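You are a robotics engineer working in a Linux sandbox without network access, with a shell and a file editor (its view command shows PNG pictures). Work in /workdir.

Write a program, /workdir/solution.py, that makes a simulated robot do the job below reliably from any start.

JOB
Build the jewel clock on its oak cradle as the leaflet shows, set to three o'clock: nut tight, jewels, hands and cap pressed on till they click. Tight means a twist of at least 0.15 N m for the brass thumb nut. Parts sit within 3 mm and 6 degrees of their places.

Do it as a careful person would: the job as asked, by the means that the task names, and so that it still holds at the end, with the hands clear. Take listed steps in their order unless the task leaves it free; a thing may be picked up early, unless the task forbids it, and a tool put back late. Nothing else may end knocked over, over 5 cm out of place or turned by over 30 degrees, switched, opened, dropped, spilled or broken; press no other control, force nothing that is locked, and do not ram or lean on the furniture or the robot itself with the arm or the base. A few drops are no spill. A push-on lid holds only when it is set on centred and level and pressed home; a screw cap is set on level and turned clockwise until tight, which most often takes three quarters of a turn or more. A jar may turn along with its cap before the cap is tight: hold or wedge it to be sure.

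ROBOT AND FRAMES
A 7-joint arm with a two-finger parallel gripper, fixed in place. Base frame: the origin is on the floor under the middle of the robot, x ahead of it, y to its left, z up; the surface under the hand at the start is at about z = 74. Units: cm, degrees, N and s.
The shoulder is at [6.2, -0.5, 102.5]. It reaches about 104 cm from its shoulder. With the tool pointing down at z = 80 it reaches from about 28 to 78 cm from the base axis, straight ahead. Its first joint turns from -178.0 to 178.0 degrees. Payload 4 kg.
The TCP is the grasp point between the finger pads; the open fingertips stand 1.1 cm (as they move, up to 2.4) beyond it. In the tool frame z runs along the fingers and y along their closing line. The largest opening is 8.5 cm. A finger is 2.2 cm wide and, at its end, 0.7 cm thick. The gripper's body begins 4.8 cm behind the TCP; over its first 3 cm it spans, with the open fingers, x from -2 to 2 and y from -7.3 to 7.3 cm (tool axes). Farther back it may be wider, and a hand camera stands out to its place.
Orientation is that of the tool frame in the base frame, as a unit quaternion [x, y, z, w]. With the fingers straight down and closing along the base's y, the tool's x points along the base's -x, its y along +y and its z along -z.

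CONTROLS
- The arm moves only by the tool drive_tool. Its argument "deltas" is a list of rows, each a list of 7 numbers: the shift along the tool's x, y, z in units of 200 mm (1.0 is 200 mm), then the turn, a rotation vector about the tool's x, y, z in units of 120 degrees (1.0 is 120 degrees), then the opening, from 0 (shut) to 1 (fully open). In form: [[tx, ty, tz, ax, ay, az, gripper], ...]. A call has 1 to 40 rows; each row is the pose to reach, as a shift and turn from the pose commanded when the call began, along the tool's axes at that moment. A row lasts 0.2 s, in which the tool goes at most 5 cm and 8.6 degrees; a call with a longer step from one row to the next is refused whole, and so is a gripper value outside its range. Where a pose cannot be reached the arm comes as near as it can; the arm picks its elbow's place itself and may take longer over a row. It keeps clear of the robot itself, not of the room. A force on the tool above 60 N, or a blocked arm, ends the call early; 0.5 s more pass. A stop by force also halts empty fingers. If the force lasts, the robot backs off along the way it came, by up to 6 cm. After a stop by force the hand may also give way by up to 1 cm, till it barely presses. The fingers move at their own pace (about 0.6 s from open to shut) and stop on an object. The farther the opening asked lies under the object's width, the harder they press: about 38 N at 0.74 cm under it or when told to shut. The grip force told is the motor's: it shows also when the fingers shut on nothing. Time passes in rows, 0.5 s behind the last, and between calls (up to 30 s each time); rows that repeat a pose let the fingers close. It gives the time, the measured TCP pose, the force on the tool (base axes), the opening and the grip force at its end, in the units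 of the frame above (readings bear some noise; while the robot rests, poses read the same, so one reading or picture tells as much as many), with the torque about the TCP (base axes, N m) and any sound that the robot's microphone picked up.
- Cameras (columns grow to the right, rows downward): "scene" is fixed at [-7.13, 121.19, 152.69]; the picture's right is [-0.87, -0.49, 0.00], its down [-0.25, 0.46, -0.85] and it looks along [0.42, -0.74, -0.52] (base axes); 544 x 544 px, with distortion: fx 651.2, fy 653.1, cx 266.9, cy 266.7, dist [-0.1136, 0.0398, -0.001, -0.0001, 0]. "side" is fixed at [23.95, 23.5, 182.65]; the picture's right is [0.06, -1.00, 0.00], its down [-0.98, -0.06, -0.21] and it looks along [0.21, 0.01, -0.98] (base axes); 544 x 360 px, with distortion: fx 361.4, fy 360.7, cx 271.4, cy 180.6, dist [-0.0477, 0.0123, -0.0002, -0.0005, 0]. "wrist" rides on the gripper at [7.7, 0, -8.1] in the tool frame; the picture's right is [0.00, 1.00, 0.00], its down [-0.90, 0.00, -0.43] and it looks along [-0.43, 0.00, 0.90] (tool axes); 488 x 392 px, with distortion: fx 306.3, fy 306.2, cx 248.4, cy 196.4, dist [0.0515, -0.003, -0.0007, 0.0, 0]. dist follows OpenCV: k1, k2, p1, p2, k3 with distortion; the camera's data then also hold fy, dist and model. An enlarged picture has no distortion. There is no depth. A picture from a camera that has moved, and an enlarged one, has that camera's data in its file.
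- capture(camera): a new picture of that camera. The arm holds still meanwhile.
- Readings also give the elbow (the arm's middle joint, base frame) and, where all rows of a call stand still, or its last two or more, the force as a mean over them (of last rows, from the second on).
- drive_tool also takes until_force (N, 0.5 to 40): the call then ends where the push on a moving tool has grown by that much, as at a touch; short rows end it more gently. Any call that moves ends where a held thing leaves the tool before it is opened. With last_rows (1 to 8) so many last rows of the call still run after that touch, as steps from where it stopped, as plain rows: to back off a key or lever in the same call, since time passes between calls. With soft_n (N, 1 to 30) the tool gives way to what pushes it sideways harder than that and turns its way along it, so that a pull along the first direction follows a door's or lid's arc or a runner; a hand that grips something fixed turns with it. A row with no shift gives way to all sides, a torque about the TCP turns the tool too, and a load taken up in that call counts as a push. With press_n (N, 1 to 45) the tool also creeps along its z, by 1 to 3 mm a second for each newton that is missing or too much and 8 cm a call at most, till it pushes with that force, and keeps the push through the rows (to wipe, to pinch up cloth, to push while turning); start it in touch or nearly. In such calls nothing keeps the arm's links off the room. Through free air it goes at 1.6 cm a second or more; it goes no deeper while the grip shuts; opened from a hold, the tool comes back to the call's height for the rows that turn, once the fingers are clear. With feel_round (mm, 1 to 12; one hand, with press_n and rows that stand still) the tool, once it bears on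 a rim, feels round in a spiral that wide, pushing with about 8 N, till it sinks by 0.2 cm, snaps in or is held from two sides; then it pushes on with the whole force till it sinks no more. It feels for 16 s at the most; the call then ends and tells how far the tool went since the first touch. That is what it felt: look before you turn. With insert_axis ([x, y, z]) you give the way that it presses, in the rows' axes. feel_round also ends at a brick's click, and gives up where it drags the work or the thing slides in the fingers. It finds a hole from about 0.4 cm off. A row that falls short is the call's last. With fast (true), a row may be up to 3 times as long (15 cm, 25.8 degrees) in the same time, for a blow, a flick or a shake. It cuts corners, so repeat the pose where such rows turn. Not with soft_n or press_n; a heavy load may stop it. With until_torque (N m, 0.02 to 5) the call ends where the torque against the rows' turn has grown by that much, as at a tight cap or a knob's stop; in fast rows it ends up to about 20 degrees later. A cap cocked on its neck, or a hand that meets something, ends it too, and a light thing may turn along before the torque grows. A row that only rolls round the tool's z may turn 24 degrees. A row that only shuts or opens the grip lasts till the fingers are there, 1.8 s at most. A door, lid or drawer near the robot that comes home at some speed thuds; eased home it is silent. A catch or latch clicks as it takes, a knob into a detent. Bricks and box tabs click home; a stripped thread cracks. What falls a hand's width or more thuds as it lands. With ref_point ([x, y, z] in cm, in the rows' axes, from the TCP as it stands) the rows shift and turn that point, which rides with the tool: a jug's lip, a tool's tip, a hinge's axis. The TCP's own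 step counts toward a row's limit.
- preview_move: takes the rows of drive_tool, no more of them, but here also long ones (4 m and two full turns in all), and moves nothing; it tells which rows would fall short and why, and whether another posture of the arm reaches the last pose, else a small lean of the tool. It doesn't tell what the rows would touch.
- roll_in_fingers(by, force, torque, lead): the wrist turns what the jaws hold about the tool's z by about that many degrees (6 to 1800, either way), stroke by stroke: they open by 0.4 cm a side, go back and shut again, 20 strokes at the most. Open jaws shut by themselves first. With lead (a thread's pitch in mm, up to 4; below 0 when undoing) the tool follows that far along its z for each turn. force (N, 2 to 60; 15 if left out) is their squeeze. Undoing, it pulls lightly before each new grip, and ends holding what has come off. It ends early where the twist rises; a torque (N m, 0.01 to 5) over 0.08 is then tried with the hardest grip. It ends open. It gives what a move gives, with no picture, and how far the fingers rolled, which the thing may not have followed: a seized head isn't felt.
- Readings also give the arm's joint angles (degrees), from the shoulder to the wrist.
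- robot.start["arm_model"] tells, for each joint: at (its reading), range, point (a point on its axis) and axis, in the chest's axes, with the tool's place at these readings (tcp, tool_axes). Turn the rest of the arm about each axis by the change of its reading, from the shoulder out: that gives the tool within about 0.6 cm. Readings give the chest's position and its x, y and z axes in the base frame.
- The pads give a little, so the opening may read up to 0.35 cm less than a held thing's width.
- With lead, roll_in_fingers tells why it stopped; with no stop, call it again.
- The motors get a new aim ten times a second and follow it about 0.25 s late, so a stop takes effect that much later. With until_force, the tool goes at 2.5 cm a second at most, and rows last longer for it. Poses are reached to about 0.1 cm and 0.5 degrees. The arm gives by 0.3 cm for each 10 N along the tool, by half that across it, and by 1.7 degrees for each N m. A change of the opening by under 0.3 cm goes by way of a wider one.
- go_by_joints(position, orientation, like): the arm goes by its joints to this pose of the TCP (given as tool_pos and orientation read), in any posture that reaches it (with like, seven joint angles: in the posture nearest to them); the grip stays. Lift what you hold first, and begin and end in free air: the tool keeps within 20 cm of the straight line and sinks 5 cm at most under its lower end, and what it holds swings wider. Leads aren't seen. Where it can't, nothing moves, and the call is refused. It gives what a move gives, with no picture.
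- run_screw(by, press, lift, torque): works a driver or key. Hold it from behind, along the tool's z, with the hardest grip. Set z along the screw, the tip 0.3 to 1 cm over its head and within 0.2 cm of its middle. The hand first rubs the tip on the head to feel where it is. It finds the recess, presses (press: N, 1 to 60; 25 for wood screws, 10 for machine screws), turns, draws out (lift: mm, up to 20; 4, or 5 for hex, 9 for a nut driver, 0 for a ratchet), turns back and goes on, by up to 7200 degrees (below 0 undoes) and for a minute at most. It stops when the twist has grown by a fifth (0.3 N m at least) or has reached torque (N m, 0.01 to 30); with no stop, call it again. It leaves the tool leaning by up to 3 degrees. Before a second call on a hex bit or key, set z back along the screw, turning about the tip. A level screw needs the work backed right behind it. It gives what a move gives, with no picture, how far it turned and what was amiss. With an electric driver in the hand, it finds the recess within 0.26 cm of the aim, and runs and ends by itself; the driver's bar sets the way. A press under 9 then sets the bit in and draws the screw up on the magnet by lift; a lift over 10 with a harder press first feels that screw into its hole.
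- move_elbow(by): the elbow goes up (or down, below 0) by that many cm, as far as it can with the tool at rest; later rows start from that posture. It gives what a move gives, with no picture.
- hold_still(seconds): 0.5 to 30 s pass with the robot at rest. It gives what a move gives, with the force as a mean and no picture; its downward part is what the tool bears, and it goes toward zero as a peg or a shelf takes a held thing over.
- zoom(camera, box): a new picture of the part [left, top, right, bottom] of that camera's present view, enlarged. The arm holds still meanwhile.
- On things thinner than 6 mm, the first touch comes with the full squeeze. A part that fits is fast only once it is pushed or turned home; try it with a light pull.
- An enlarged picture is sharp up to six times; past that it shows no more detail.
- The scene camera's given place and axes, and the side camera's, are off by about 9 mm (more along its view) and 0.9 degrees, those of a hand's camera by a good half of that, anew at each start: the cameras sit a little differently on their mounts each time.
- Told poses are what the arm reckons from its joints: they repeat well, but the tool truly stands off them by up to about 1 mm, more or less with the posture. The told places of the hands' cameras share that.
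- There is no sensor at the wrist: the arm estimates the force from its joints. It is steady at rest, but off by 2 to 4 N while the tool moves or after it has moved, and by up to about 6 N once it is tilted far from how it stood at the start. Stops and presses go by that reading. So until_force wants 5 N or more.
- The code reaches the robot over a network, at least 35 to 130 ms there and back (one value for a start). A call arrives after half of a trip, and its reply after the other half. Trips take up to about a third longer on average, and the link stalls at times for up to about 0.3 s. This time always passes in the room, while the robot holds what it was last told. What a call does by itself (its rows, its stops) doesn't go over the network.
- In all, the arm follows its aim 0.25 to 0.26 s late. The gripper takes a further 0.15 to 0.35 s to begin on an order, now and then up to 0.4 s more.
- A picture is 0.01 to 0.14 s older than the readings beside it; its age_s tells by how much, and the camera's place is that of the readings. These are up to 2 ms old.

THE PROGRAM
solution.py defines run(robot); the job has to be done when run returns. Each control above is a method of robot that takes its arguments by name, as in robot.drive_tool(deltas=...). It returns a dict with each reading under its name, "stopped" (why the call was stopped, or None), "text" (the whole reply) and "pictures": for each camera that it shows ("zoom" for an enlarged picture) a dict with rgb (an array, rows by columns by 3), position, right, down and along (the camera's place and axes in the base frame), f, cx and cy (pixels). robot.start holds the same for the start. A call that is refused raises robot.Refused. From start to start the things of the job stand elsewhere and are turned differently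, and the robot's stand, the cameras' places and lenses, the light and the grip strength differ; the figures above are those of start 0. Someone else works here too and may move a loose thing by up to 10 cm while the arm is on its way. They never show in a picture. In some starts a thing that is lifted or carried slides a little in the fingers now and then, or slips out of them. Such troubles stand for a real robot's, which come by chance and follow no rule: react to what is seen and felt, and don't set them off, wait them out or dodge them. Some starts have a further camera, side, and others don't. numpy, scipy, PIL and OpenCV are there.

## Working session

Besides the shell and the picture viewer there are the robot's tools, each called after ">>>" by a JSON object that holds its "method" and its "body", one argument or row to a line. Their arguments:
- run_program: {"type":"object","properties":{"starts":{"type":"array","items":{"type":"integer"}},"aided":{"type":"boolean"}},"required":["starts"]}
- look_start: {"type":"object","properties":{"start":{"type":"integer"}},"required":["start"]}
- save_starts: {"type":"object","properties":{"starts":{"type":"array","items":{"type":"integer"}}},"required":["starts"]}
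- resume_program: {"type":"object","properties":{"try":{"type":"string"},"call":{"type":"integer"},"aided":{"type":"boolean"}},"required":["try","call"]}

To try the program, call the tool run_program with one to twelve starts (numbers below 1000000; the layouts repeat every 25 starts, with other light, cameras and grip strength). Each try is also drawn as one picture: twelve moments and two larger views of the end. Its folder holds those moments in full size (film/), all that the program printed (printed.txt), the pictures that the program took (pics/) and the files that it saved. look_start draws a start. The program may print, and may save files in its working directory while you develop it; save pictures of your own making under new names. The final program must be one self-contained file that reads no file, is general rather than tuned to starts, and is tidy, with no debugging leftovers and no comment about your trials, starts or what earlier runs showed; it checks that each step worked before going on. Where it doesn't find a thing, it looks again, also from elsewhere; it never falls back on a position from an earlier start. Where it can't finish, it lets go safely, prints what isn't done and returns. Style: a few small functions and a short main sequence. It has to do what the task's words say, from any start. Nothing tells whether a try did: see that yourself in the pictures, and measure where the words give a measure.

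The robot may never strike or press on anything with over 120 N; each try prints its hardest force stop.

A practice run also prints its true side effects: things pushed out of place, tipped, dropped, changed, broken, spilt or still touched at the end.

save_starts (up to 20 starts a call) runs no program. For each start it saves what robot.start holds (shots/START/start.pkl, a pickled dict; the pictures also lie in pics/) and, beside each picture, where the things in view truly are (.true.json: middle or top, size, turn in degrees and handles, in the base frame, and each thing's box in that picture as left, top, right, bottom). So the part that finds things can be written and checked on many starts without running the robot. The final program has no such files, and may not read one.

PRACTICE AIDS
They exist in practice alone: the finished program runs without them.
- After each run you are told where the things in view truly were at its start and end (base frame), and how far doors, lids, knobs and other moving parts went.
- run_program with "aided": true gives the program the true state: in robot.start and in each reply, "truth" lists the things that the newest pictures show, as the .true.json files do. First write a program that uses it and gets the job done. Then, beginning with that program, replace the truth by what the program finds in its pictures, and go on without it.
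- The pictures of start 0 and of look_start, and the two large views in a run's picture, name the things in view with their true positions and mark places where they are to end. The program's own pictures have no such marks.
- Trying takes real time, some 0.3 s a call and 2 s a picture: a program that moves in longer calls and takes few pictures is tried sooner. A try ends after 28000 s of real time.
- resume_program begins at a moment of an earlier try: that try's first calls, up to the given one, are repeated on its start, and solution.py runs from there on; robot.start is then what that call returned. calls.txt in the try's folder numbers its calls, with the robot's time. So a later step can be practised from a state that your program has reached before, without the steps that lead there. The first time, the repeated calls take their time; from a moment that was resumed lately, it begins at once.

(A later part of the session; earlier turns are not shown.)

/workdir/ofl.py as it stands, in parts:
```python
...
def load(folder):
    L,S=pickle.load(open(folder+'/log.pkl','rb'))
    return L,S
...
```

```bash
cd /workdir && cat src/h_bench.py src/i_grasp.py src/z_dev.py
```

```text
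# ---------------------------------------------------------------- the bench: what stands in the hand's way

BLOCKS = np.array([(-99, 99, -99, 99, BENCH_Z), (-16, 16, -40, 40, BOARD_Z), (-9.2, 11.2, -9.2, 9.2, 0),
                   (0, 99, 42.5, 99, 4.5), (-99, 99, -99, -58, 99)])  # table, board, cradle, tray, wall
BULK = {"face": (9.3, 1.6), "movement": (4, 7.2), "ring": (1.3, 2.2), "washer": (1.5, 2.2), "nut": (1.3, 0.8), "hand": (0.9, 0.9)}
CARRY_Z = 7.0


class Bench:
    """What is known of the bench: the cradle, the clock so far and the loose parts."""

    def __init__(self, arm):
        self.arm = arm
        self.cradle = calibrate(arm, find_cradle(arm))
        self.survey = Survey(arm, self.cradle)
        self.survey.look_everywhere()
        self.shaft = self.dial = self.cradle
        self.todo = list(PARTS)

    def seat(self, part):
        if part.shape is JEWEL:
            return self.dial @ part.seat
        return pose(self.shaft[:3, 3], turn_of(self.cradle)) @ part.seat

    def posts(self, part, T):
        """The other things as upright cylinders in the cradle's frame: x, y, radius and top."""
        own = apply(T, np.r_[part.shape.points, [part.middle]])[:, :2]
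        rows = [(0, 0, 2.5, 6), (0, 0, 9, 2.3 if self.dial is not self.cradle else 0)]
        for kind in {other.kind for other in self.todo} | {"ring", "washer"}:
            radius, height = BULK.get(kind, (1.1, 1.7))
            spots = self.survey.spots(kind, 0.45)[:{"face": 1, "movement": 1, "ring": 1, "washer": 1, "nut": 2}.get(kind, 6)]
            rows += [(*apply(inv(self.cradle), spot)[:2], radius, BOARD_Z + height) for spot in spots
                     if norm(own - spot[:2]).min() > 1.2]
        return np.array(rows)

    def gaps(self, points, posts):
        """Roughly how far each point is from the nearest thing."""
        x, y, z = np.moveaxis(apply(inv(self.cradle), points), -1, 0)[..., None]
        x0, x1, y0, y1, top = BLOCKS.T
        blocks = np.maximum(np.max([x0 - x, x - x1, y0 - y, y - y1], 0) - 0.1, z - top)
        rounds = np.maximum(np.hypot(x - posts[:, 0], y - posts[:, 1]) - posts[:, 2] - 0.2, z - posts[:, 3])
        leaflet = np.max([20.5 + 0.45 * z - x, abs(y) - 29, z - 26], 0)
        return np.concatenate([blocks, rounds, leaflet], -1).min(-1)

    def aloft(self, T, hang=0.0):
        """The pose raised till the fingertips, and what hangs below them, pass over everything."""
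        return nudged(T, max(0, self.cradle[2, 3] + CARRY_Z + hang - apply(T, 2.4 * Z)[2]) * Z)

    def travel(self, goal, *further, hang=0.0):
        self.arm.move(self.aloft(self.arm.at, hang), self.aloft(goal, hang), goal, *further)


# ---------------------------------------------------------------- finding a part

def tilt_of(T):
    return np.degrees(np.arccos(np.clip(T[2, 2], -1, 1)))


def lowest(part, T):
    return apply(T, part.shape.corners)[:, 2].min()


def recognise(views, bench, part, spot):
    """The part's pose near the spot, or None if the pictures show something else."""
    fits = []
    for shape in (HOUR, MINUTE) if part.kind == "hand" else (part.shape,):
        guesses = []
        for turn in part.turns:
            T = pose(turn=turn_of(bench.cradle)) @ turn
            centre = apply(T, min(part.middle[2], 1) * Z)
            guesses.append(nudged(T, np.r_[(spot - centre)[:2], spot[2] - 0.9 - apply(T, shape.corners)[:, 2].min()]))
        T = best_fit(views, shape, search(views, shape, guesses, 1.5 + 0.3 * min(part.radius, 7), 1.4)[:10])
        T = best_fit(views, shape, [T @ pose(turn=360 * k / max(part.folds, 1) * Z) for k in range(max(part.folds, 1))])
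        fits.append((*support(views, shape, T)[::-1], shape, T))
    _, share, shape, T = max(fits, key=lambda fit: fit[0])
    trace("recognise", part.name, share, shape is part.shape, rel(shown(views, shape, T), bench.cradle))
    return settle(views, bench, part, T) if shape is part.shape and share > 0.45 else None


def settle(views, bench, part, T):
    """A part that lies nearly level lies quite level, and on the table, the board or a peg."""
    if part.folds and tilt_of(T) > 5:
        return T
    rest = round(tilt_of(T) / 90) * 90
    if abs(tilt_of(T) - rest) < 11:
        T = nudged(T, turn=swing(T[:3, 2], unit(T[:3, 2] * ((1, 1, 0) if rest == 90 else Z))))
        floors = bench.cradle[2, 3] + np.array([BENCH_Z, BOARD_Z, BOARD_Z + 1, 0, 0.6]) + 0.55 * (part.shape is FACE)
        rise = min(floors - lowest(part, T), key=abs)
        if abs(rise) < 0.5:
            T = refine(views, part.shape, nudged(T, rise * Z), SLIDE)
    return T


def inspect(bench, part, spot):
    half = min(part.radius + 2.2, 12.5)
    distance, views = max(22, 2.6 * half), []
    for aside in (-distance / 4, distance / 4):
        bench.travel(bench.arm.viewpoint(spot, distance, aside=aside))
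        views.append(bench.arm.picture(spot + (part.shape is MOVEMENT) * 2 * Z, half))
    return recognise(views, bench, part, spot)


def find(bench, part):
    """Tries the likely places in turn, and looks over the bench again when they fail."""
    for _ in range(3):
        tried = []
        for _ in range(5):
            spots = [s for s in bench.survey.spots(part.kind, 0.25) if all(norm(s - t) > 1.5 for t in tried)]
            if not spots:
                break
            T = inspect(bench, part, spots[0])
            if T is not None:
                return T
            tried.append(spots[0])
            bench.survey.look(spots[:1])
        bench.survey.look_everywhere()
    raise Trouble("it is nowhere to be seen")


# ---------------------------------------------------------------- taking hold

SLACK = 1.3  # how much wider than a part the fingers open
LEANS = (-35, 55)
SHIFTS = np.array([(x, 0, z) for x in np.arange(-1.5, 1.6, 0.25) for z in np.arange(-0.4, 1.3, 0.05)])


def hand_points(width):
    """Points on the fingers, open and shut on this width, then points that keep the rest of the hand 1 cm clear."""
    tip, near = fingertip(width), width / 2
    pads = [(x, s * y, z) for x in (-1.1, -0.55, 0, 0.55, 1.1) for s in (-1, 1)
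            for y, z in [(near, tip), (near + 0.7, tip), (near + SLACK / 2 + 0.75, tip - 0.05), (near + SLACK / 2 + 1.7, tip - 1.5)]]
    links = [(x, s * y, z) for x in (-2.6, 0, 2.6) for s in (-1, 1) for y, z in [(near + 4.5, -1), (1.5, -1), (7.5, -4), (4, -4)]]
    body = [r * toward(a) + z * Z for r, z in [(4.8, -7), (5, -12), (5.5, -18), (5.5, -26), (6, -33)] for a in range(0, 360, 45)]
    fittings = [(x, y, z) for x, z in [(10.2, -8), (7.5, -6), (-7, -8), (9, -16)] for y in (-2.5, 2.5)]
    return np.array(pads), np.array(links + body + fittings)


def lean_of(T):
    return np.degrees(np.arctan2(T[2, 0], -T[2, 2]))


def holds(bench, part, T, heading, angle, posts, fitting):
    """The best hold with this heading and angle to the part's axis: its cost, and the tool's pose in the part's frame."""
    G = pointing(part.middle, heading, angle) @ pose(-fingertip(part.width) * Z)
    pads, rest = hand_points(part.width)
    line = apply(inv(G), np.linspace(*part.side, 15)[:, None] * Z) - SHIFTS[:, None]
    inside = np.minimum(1.1 - abs(line[..., 0]), fingertip(part.width) - line[..., 2] + 0.15 * abs(np.cos(np.radians(angle))))
    contact = (inside / 0.3).clip(0, 1).mean(1)
    clash = 0.12 - bench.gaps(apply(T @ G, pads + SHIFTS[:, None]), posts).min(1)
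    wide = apply(inv(G), part.shape.points[::2]) if part.kind == "hand" else np.zeros((1, 3))
    wide = wide[(abs(wide[:, 1]) > part.width / 2 + 0.05) & (abs(wide[:, 1]) < part.width / 2 + 1.5)] - SHIFTS[:, None]
    clash = np.maximum(clash, 0.12 + np.minimum(1.1 - abs(wide[..., 0]), fingertip(part.width) - wide[..., 2]).max(1, initial=-1))
    if fitting:
        clash = np.maximum(clash, part.keep - apply(G, pads + SHIFTS[:, None])[..., 2].min(1))
    cost = 3 * (1 - contact) + 10 * (0.3 - contact).clip(0) + 20 * clash.clip(0) + 0.4 * abs(SHIFTS[:, 0])
    G = G @ pose(SHIFTS[cost.argmin()])
    return cost.min() + 3 * max(0, -bench.gaps(apply(T @ G, rest), posts).min()), G


def best_hold(bench, part, T, options, posts, fitting):
    """Picks among (cost, heading, angle, ...) options; returns the tool's pose in the part's frame and the option."""
    best = (8, None, None)
    for option in sorted(options, key=lambda option: option[0]):
        if option[0] > best[0] - 0.5:
            break
        cost, G = holds(bench, part, T, *option[1:3], posts, fitting)
        if cost + option[0] < best[0] and reachable(T @ G) and reachable(bench.aloft(T @ G, 2)):
            best = (cost + option[0], G, option)
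    trace("hold", best[0], best[2] and np.array(best[2][:3]), best[2] and rel(best[1]))
    return best[1:]


def approaches(bench, T):
    """The ways to come at a part from above: cost, heading and angle in the part's frame."""
    level = np.cross(T[:3, 2], Z) if 5 < tilt_of(T) < 175 else bench.cradle[:3, 1]
    for heading in bearing(level @ T[:3, :3]) + np.arange(0, 360, 15):
        for angle in range(-180, 180, 5):
            tool = T @ pointing((0, 0, 0), heading, angle)
            if abs(tool[2, 1]) < 0.25 and LEANS[0] - 1 < lean_of(tool) < LEANS[1] + 1 and reachable(tool @ pose(-3 * Z)):
                yield abs(tilt_and_heading(tool)[1]) / 150 + 2 * abs(tool[2, 1]), heading, angle


def tool_at(seat, part, G):
    """Where the tool stands when the part is on its seat."""
    tool = seat @ inv(np.eye(4)) @ G
    return tool if part.folds else seat @ pose(turn=-tilt_and_heading(tool)[1] * Z) @ G


def plan_fitting(bench, part, T):
    seat, options = bench.seat(part), []
    for cost, heading, angle in approaches(bench, T):
        if abs(angle) <= 30:
            tool = tool_at(seat, part, pointing(3 * Z, heading, angle))
            if reachable(tool) and reachable(nudged(tool, 8 * Z)):
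                options.append((cost + abs(angle) / 15 + abs(tilt_and_heading(tool)[1]) / 150, heading, angle))
    return best_hold(bench, part, T, options, bench.posts(part, T), True)[0]


def track(view, shape, guesses, span, hold):
    """Finds a part again near where it should be."""
    T = best_fit([view], shape, search([view], shape, guesses, span)[:3], hold)
    return shown([view], shape, T), support([view], shape, T)[0]


def pick(bench, part, T, G):
    """Looks once more from just above, takes the part, lifts it and returns its pose in the tool's frame."""
    arm = bench.arm
    arm.opening = part.width + SLACK
    bench.travel(nudged(T @ G, 5 * Z))
    view = arm.picture(apply(T, part.middle), min(part.radius + 1.2, 6))
    seen, share = track(view, part.shape, [T], 0.6, SLIDE if part.folds else SLIDE[:5] + (99,))
    trace("above", share, rel(seen, T), rel(view.tool, arm.at))
    if share < 0.4:
        raise Trouble("it has been moved")
    tool = seen @ G
    arm.move(nudged(tool, 2 * Z))
    if arm.move(tool, step=0.5, until_force=10)["stopped"]:
        raise Trouble("the fingers met something")
    view = arm.picture(apply(T, part.middle), min(part.radius + 1.2, 6)); trace("down", rel(view.tool, tool), rel(track(view, part.shape, [seen], 0.3, (0, 0, 0, 99, 99, 0))[0], seen))
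    arm.grip(max(0, part.width - part.squeeze))
    trace("grip", arm.width, arm.reply["gripper_force"])
    if abs(arm.width - part.width + 0.1) > 0.35:
        raise Trouble("the fingers missed it")
    arm.move(nudged(tool, 2.5 * Z), step=1)
    return inv(G)


def in_hand(view, part, held):
    """Where the part now sits in the fingers."""
    pivot = apply(held, part.middle)
    guesses = [view.tool @ pose(pivot, pitch * Y) @ pose(-pivot) @ held @ pose(turn=yaw * Z)
               for pitch in (0, -8, 8) for yaw in ((0, -4, 4, -8, 8) if part.folds else (0,))]
    T, share = track(view, part.shape, guesses, 0.6, (0, 0, 0, 0, 0, 0))
    trace("in hand", share, rel(inv(view.tool) @ T @ inv(held) @ pose(pivot), pose(pivot)))
    if share < 0.35:
        raise Trouble("it is not in the fingers")
    view.covers.append((part.shape, T))
    return inv(view.tool) @ T


# ---- development hooks
import pickle, time, traceback, base64, zlib
np.set_printoptions(precision=2, suppress=True, linewidth=170)
LOG = []
TAG = ['']
CALLS = [0]
def trace(*a):
    print(f'[{CALLS[0]}]', *[round(float(x), 2) if isinstance(x, (float, np.floating)) else x for x in a])
_vinit = View.__init__
def _logged(self, picture, mount, fix, width):
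    _vinit(self, picture, mount, fix, width)
    self.n = len(LOG)
    LOG.append(dict(picture={k: v for k, v in picture.items() if k != 'rgb'}, png=cv2.imencode('.png', picture['rgb'])[1].tobytes(), mount=mount, fix=fix, width=width, tag=TAG[0], call=CALLS[0], fits=[]))
View.__init__ = _logged
STATE = {}
def dump():
    pickle.dump((LOG, STATE), open('log.pkl', 'wb'))
def shown(views, shape, T):
    name = [k for k, v in globals().items() if v is shape]
    for v in views:
        if hasattr(v, 'n') and v.n < len(LOG): LOG[v.n]['fits'].append((v.outline(shape, T)[1]))
    return T
def rel(T, ref=np.eye(4)):
    D = inv(ref) @ T
    return np.r_[D[:3, 3], turn_of(D)].round(2)
class Proxy:
    def __init__(self, robot, verbose=False):
        self._r, self.start, self.Refused, self.verbose = robot, robot.start, robot.Refused, verbose
    def __getattr__(self, name):
        def call(**k):
            r = getattr(self._r, name)(**k)
            CALLS[0] += 1
            STATE.setdefault('calls', []).append((CALLS[0], name, {a: b for a, b in k.items() if a != 'deltas'}, r['text']))
            return r
        return call
def say(arm, what):
    r = arm.reply
    skip = ('tool_pos','force','wrist_torque','grip_width','gripper_force','stopped','text','pictures','orientation','joint angles','elbow','chest position','chest axes','clock',"joints allow a turn about the tool's z of")
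    extra = [l for l in r['text'].split('\n') if l.split(':')[0] not in skip]
    trace(what, r['clock'], 'F', r['force'], 'T', r['wrist_torque'], 'w', r['grip_width'], r['gripper_force'], '|'.join(extra)[:420])
def checkpoint(bench, name):
    a = bench.arm
    maps = {k: zlib.compress((np.where(m > 0.15, m, 0).clip(0, 2.5) * 20000).astype(np.uint16).tobytes()) for k, m in bench.survey.maps.items()}
    w = a.robot.start['pictures']['wrist']
    STATE.setdefault('ck', {})[CALLS[0]] = dict(name=name, arm={k: v for k, v in vars(a).items() if k != 'robot'} | dict(reply={k: v for k, v in a.reply.items() if k != 'pictures'}),
        wrist={**w, 'rgb': np.zeros(w['rgb'].shape[:2] + (0,))}, maps=maps, rounds=bench.survey.rounds, todo=[p.name for p in bench.todo],
        bench={k: v for k, v in vars(bench).items() if k not in ('arm', 'survey', 'todo')}, extra=dict(EXTRA))
    trace('== checkpoint', name, a.reply['clock'], a.reply['joint angles'])
EXTRA = {}
def restore(robot, blob):
    call, c = pickle.loads(base64.b64decode(blob))
    CALLS[0] = call
    p = Proxy(robot); p.start = {**robot.start, 'pictures': {'wrist': c['wrist']}}
    a = Arm.__new__(Arm); vars(a).update(c['arm']); a.robot = p
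    b = Bench.__new__(Bench); vars(b).update(c['bench']); b.arm = a
    b.survey = Survey(a, b.cradle); b.survey.rounds = c['rounds']
    b.survey.maps = {k: np.frombuffer(zlib.decompress(m), np.uint16).reshape(PLAN.shape[:2]) / 20000 for k, m in c['maps'].items()}
    b.todo = [q for q in PARTS if q.name in c['todo']]
    EXTRA.update(c['extra'])
    return b
```

```bash
cd /workdir && cat runs/013_start0/printed.txt | cut -c1-330; cat show.py ofl.py
```

```text
[14] calibrated [-0.07  0.67  0.04 -0.11 -0.15  0.03 -0.79 -0.15 -0.11  0.03] 0.43
[18] calibrated [-0.07  0.65  0.1  -0.08 -0.14  0.03 -0.79 -0.15 -0.18  0.03] 0.49
[31] == checkpoint start 45.6 [0.4, 0.2, 13.0, 109.3, -0.2, 45.5, 0.3]
[35] recognise movement 0.83 True [-7.61 39.22 -2.45  0.11 -0.16 -4.64]
[35] hold 0.81 [  0.59 409.59   5.  ] [  -0.08   -0.09    4.92 -161.38  -74.55   -7.05]
[37] above 0.66 [-0.02  0.03  0.   -0.    0.   -0.1 ] [ 0.04  0.05 -0.04 -0.1  -0.09 -0.05]
[40] down [ 0.08 -0.02  0.   -0.09 -0.04 -0.16] [ 0.01 -0.02  0.12 -0.   -0.    0.01]
[41] grip 0.76 38.3
[44] in hand 0.73 [-0.03 -0.05 -0.17  0.04 -0.66  0.26]
[44] pocket 0.9 [-0.01 -0.01  0.    0.   -0.   -0.03]
[44] == checkpoint hover movement 65.6 [10.0, 40.6, -16.8, 92.8, 12.3, 44.0, 18.6]
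[46] in 69.5 F [0.1, -0.5, 2.6] T [0.04, 0.03, 0.06] w 0.76 38.1 stopped in row 10: the force on the tool changed by as much as was asked; the commanded pose now lies on the row's line, as far along as the tool got
[47] depth [ 0.04  0.05  0.06 -0.11 -0.13  0.05]
[47] in hand 0.52 [ 0.19  0.02  0.06 -0.37 -9.03 -0.15]
[47] == checkpoint touch movement 69.5 [10.3, 43.0, -16.0, 94.5, 13.3, 39.2, 18.3]
[53] seated [ 0.05  0.05 -1.87  0.   -0.    0.11] (np.float64(0.6164568557773688), np.float64(1038.7371870775346))
[53] == checkpoint done movement 74.9 [21.5, 37.5, -9.5, 81.5, 6.4, 61.5, -10.2]
[57] recognise rubber ring 0.91 True [-11.52  24.51  -1.61  -0.44   0.12   0.13]
[57] hold 0.23 [  0.03 405.     0.  ] [ -0.     0.     2.09 166.3   68.89   0.  ]
[59] above 0.83 [-0.03  0.01  0.   -0.    0.    0.  ] [ 0.02 -0.01 -0.06  0.33 -0.04 -0.23]
[62] down [ 0.04 -0.03 -0.02 -0.08 -0.12 -0.29] [ 0.01 -0.02  0.02  0.   -0.    0.18]
[63] grip 2.4 9.8
[66] in hand 0.78 [-0.04 -0.09 -0.29 14.66 -0.    0.22]
[66] == checkpoint hover rubber ring 89.5 [17.2, 40.0, -8.1, 85.9, 6.4, 54.5, -5.1]
[68] in 96.3 F [0.0, 0.5, 0.4] T [0.05, 0.02, 0.09] w 2.4 10.3 stopped in row 24: the force on the tool changed by as much as was asked; the commanded pose now lies on the row's line, as far along as the tool got
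[69] depth [-0.08  0.06  1.01  0.21  0.07  0.02]
[69] in hand 0.66 [ 0.02 -0.   -0.03  0.22 -0.12  0.38]
[69] == checkpoint touch rubber ring 96.3 [30.8, 46.1, 0.0, 87.8, 18.9, 49.7, -21.3]
[70] feel 113.6 F [5.1, -1.7, 9.8] T [0.05, 0.21, -0.05] w 2.35 10.2 mean force: [1.35, -2.47, 6.82]|the tool went since the first touch: [-0.46, 0.31, 0.01]
[71] depth [-0.58  0.16  1.03  0.27 -0.59 -1.15]
[77] seated [ -0.37   0.46  -0.54  -0.     0.   -29.74] (np.float64(0.7088058172825891), np.float64(686.9867460191238))
[77] == checkpoint done rubber ring 119.7 [22.5, 36.9, -8.2, 79.5, 5.8, 64.4, -9.8]
[81] recognise face 0.84 True [ 8.49 21.73 -2.55 -0.07  0.07 98.46]
[81] hold 1.39 [  0.9  336.53   5.  ] [  0.08  -0.03   3.02 175.08 -36.36   7.64]
[83] above 0.53 [-0.03  0.05  0.    0.    0.   -0.01] [-0.1  -0.09  0.31  0.22 -0.2  -0.12]
[86] down [ 0.01  0.05  0.16  0.23  0.02 -0.15] [ 0.03 -0.02  0.08 -0.   -0.   -0.  ]
[87] grip 4.35 36.5
[90] in hand 0.76 [ 0.03 -0.06 -0.05 -0.1  -0.02  0.51]
[90] == checkpoint hover face 138.4 [28.4, 36.9, 6.9, 89.7, -0.7, 50.3, -45.9]
[92] in 140.9 F [0.7, -1.1, -1.6] T [0.28, 0.32, -0.13] w 4.35 36.9 stopped in row 5: the force on the tool changed by as much as was asked; the commanded pose now lies on the row's line, as far along as the tool got
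[93] depth [-0.    0.06  5.3  -0.1   0.21 -0.35]
[93] in hand 0.7 [ 0.    0.01 -0.03  0.05 -2.08  0.11]
[93] == checkpoint touch face 140.9 [28.3, 37.7, 6.9, 90.1, -0.8, 49.2, -45.8]
[94] feel 148.1 F [3.7, 1.2, -1.5] T [-0.16, 0.64, -0.05] w 4.35 37.0 mean force: [0.25, 0.35, 3.0]|the tool went since the first touch: [-0.26, 0.21, -5.22]|stopped in row 3: it sank and bears again, or is held from two sides; the commanded pose is now the measured one
[95] depth [-0.24  0.28  0.05 -0.15  0.08  0.83]
[101] seated [-0.2   0.39  0.02 -0.    0.01 -0.28] (np.float64(0.7123573801056395), np.float64(4205.460704934419))
[101] == checkpoint done face 153.8 [23.4, 36.1, -6.8, 79.8, 4.7, 64.3, -9.0]
[105] recognise washer 0.75 True [-11.55  30.58  -1.7   -0.07  -0.43  -0.03]
[105] hold 0.24 [  0.04 418.61   0.  ] [ -0.     0.     2.06 156.97  88.1    0.  ]
[107] above 0.61 [-0.    0.04 -0.    0.   -0.   -0.  ] [ 0.05  0.09 -0.03  0.27 -0.01  0.14]
[110] down [ 0.16  0.04 -0.02  0.1  -0.01  0.13] [-0.02 -0.04 -0.06 -0.    0.   -1.41]
[111] grip 2.59 22.5
[114] in hand 0.66 [-0.42 -0.04  0.32  0.02 -2.55  6.2 ]
[114] == checkpoint hover washer 169.1 [18.5, 40.0, -5.8, 85.5, 4.6, 54.8, -3.5]
[116] in 172.2 F [-0.7, 0.6, -0.1] T [0.01, -0.01, -0.07] w 2.59 22.7 stopped in row 7: the force on the tool changed by as much as was asked; the commanded pose now lies on the row's line, as far along as the tool got
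[117] depth [ 0.01  0.11  3.17 -0.06 -0.17 -0.14]
[117] in hand 0.54 [ 0.11 -0.02 -0.27  2.74 -0.17  2.74]
[117] == checkpoint touch washer 172.2 [17.6, 39.7, -7.2, 88.7, 6.2, 49.4, 1.1]
[118] feel 187.2 F [0.0, 1.2, 1.5] T [-0.01, -0.12, -0.05] w 2.59 21.6 mean force: [2.2, 1.82, 6.27]|the tool went since the first touch: [0.01, -0.27, -2.96]|stopped in row 3: it sank and bears again, or is held from two sides; the commanded pose is now the measured one
[119] depth [ 0.2  -0.05  0.15 -0.14  0.18 -0.23]
[125] seated [  0.41   0.44   0.57  -0.     0.   -42.18] (np.float64(0.13362940445391897), np.float64(-296.6805242788944))
[125] == checkpoint done washer 192.1 [23.9, 35.4, -6.5, 78.0, 4.6, 67.0, -8.8]
[129] recognise nut 0.28 True [ 13.26 -18.86  -2.03 -98.83  40.32  98.82]
[136] recognise nut 0.73 True [-17.42  36.42  -3.47   4.25   0.4   -7.75]
[136] hold 1.03 [  0.41 366.87   0.  ] [ -0.     0.     2.54 179.68  10.78   0.  ]
[138] above 0.52 [-0.06  0.05 -0.   -0.    0.   -0.  ] [ 0.05 -0.02 -0.01  0.13  0.05 -0.07]
[141] down [ 0.01 -0.06 -0.02  0.14  0.08 -0.1 ] [-0.02 -0.01  0.01 -0.    0.   -3.83]
[142] grip 2.35 33.8
[145] in hand 0.7 [ 0.08 -0.06 -0.11 -1.22  3.15  3.45]
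[145] == checkpoint hover nut 220.3 [13.2, 40.3, -14.8, 85.4, 11.6, 55.7, -9.2]
[147] in 224.9 F [1.8, 3.6, 1.5] T [0.16, 0.2, 0.06] w 2.24 29.5 stopped in row 15: the force on the tool changed by as much as was asked; the commanded pose now lies on the row's line, as far along as the tool got
[148] depth [ 0.06  0.24  0.61  0.24 -0.19  0.14]
[148] in hand 0.63 [-0.14 -0.01 -0.05 -0.97  1.03 -3.51]
[148] == checkpoint touch nut 224.9 [12.4, 45.4, -15.6, 83.3, 11.7, 55.9, -5.0]
[149] feel 242.2 F [-0.9, -5.2, 4.3] T [-0.14, 0.09, -0.16] w 2.19 22.6 mean force: [0.12, 0.33, 6.33]|the tool went since the first touch: [-0.09, 0.26, -0.28]
[150] depth [ 0.03  0.46  0.31 -0.95  0.02  1.17]
[156] seated [-0.34  0.28  2.42 -0.   -0.   20.9 ] (np.float64(0.48292984798084426), np.float64(327.56065590518483))
[156] == checkpoint done nut 247.7 [18.9, 36.0, -14.8, 77.4, 9.5, 68.0, -12.4]
import sys
from ofl import *
L,S=load(sys.argv[1]); a,b=(int(x) for x in sys.argv[2].split(':')); cols=int(sys.argv[3]) if len(sys.argv)>3 else 3; sc=float(sys.argv[4]) if len(sys.argv)>4 else 1
ims=[]
for n,e in list(enumerate(L))[a:b if b else None]:
    im=cv2.imdecode(np.frombuffer(e['png'],np.uint8),1)[...,::-1].copy()
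    for px,col in zip(e.get('fits',[]),[(0,255,0),(255,0,255),(255,255,0),(0,0,255)]*5):
        for p in px: cv2.circle(im,tuple(int(x) for x in np.round(p*16)),10,col,-1,cv2.LINE_AA,4)
    im=cv2.resize(im,None,fx=sc,fy=sc,interpolation=cv2.INTER_AREA if sc<1 else cv2.INTER_CUBIC)
    cv2.putText(im,f"#{n} c{e.get('call')} {e['tag']}",(30,16),0,0.5,(255,255,255),1)
    ims.append(im)
sheet(ims,'v/show.png',cols)
from lib import *
import pickle, glob, json
def load(folder):
    L,S=pickle.load(open(folder+'/log.pkl','rb'))
    return L,S
def view(e):
    p=dict(e['picture']); p['rgb']=cv2.imdecode(np.frombuffer(e['png'],np.uint8),1)
    v=View(p,e['mount'],e['fix'],e['width']); LOG.clear(); v.tag=e['tag']; return v
def bgr(v): return np.ascontiguousarray(v.rgb[...,::-1])
def sheet(ims,out,cols=3,scale=1):
    ims=[cv2.resize(i,None,fx=scale,fy=scale,interpolation=cv2.INTER_AREA if scale<1 else cv2.INTER_CUBIC) for i in ims]
    H=max(i.shape[0] for i in ims); W=max(i.shape[1] for i in ims); rows=(len(ims)+cols-1)//cols
    M=np.zeros((rows*H,cols*W,3),np.uint8)
    for k,i in enumerate(ims):
        r,c=divmod(k,cols); M[r*H:r*H+i.shape[0],c*W:c*W+i.shape[1]]=i
        cv2.putText(M,str(k),(c*W+4,r*H+16),0,0.5,(0,255,255),1)
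    cv2.imwrite(out,M)
def draw(im,v,shape,T,col=(0,255,0)):
    _,px,_,_=v.outline(shape,T)
    for p in px: cv2.circle(im,tuple(np.round(p*16).astype(int)),8,col,-1,cv2.LINE_AA,4)
    return im
```

```bash
cd /workdir && python3 - <<'E'
from ofl import *
L,S=load('runs/013_start0')
print([(n,e['call'],e['tag']) for n,e in enumerate(L)])
E
python3 show.py runs/013_start0 14:30 4 0.9
```

```text
[(0, 2, ''), (1, 4, ''), (2, 6, ''), (3, 8, ''), (4, 10, ''), (5, 12, ''), (6, 14, ''), (7, 17, ''), (8, 21, ''), (9, 23, ''), (10, 25, ''), (11, 27, ''), (12, 29, ''), (13, 31, ''), (14, 33, 'movement'), (15, 35, 'movement'), (16, 37, 'movement'), (17, 40, 'movement'), (18, 44, 'movement'), (19, 47, 'movement'), (20, 51, 'movement'), (21, 53, 'movement'), (22, 55, 'rubber ring'), (23, 57, 'rubber ring'), (24, 59, 'rubber ring'), (25, 62, 'rubber ring'), (26, 66, 'rubber ring'), (27, 69, 'rubber ring'), (28, 71, 'rubber ring'), (29, 75, 'rubber ring'), (30, 77, 'rubber ring'), (31, 79, 'face'), (32, 81, 'face'), (33, 83, 'face'), (34, 86, 'face'), (35, 90, 'face'), (36, 93, 'face'), (37, 95, 'face'), (38, 99, 'face'), (39, 101, 'face'), (40, 103, 'washer'), (41, 105, 'washer'), (42, 107, 'washer'), (43, 110, 'washer'), (44, 114, 'washer'), (45, 117, 'washer'), (46, 119, 'washer'), (47, 123, 'washer'), (48, 125, 'washer'), (49, 127, 'nut'), (50, 129, 'nut'), (51, 132, 'nut'), (52, 134, 'nut'), (53, 136, 'nut'), (54, 138, 'nut'), (55, 141, 'nut'), (56, 145, 'nut'), (57, 148, 'nut'), (58, 150, 'nut'), (59, 154, 'nut'), (60, 156, 'nut')]
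```

View /workdir/v/show.png

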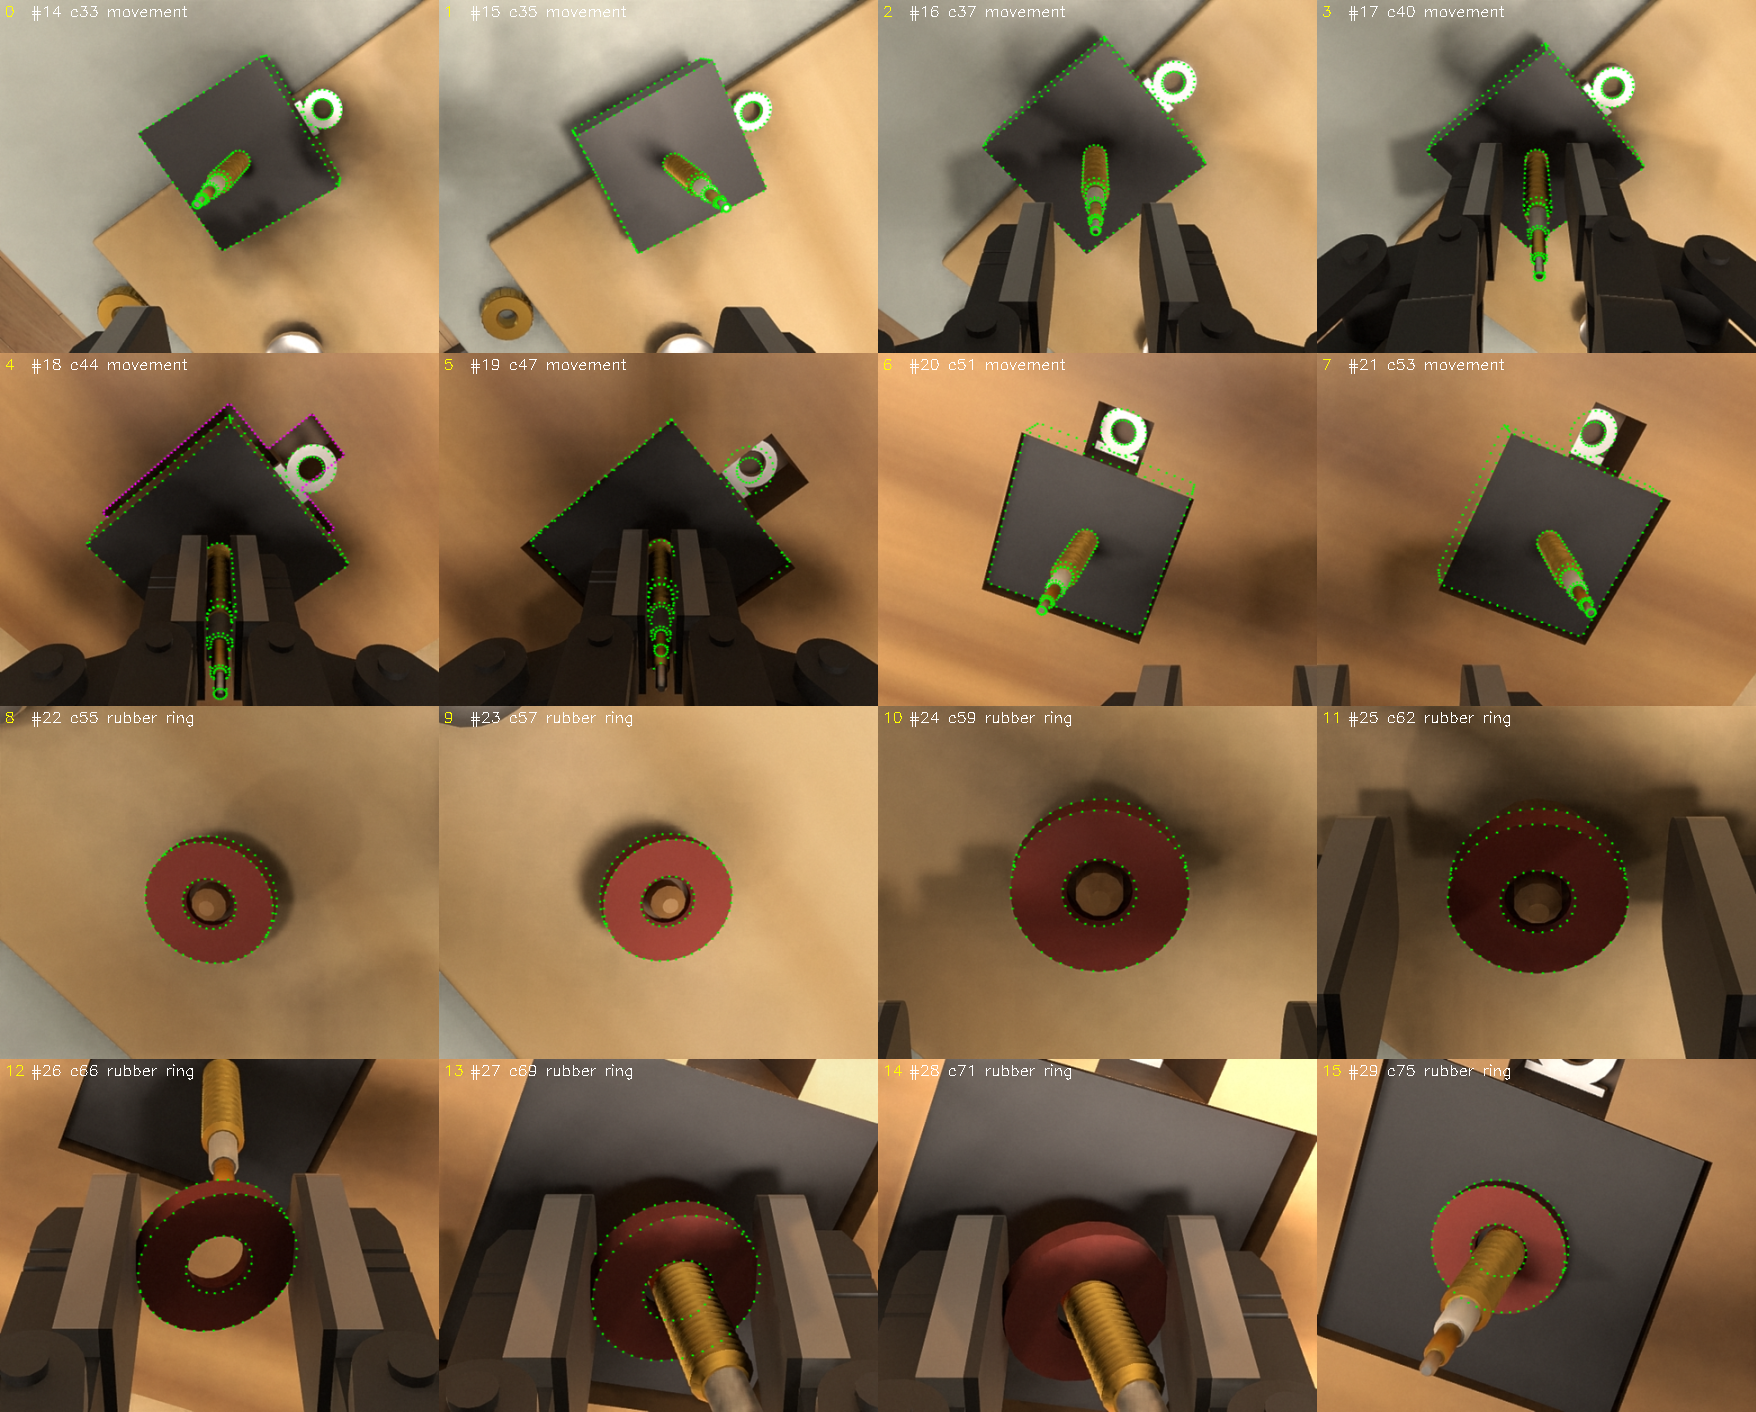

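```bash
cd /workdir && python3 show.py runs/013_start0 33:49 4 0.9; cp v/show.png v/show1.png; python3 show.py runs/013_start0 52:61 3 1.0
```

```text
(no output)
```

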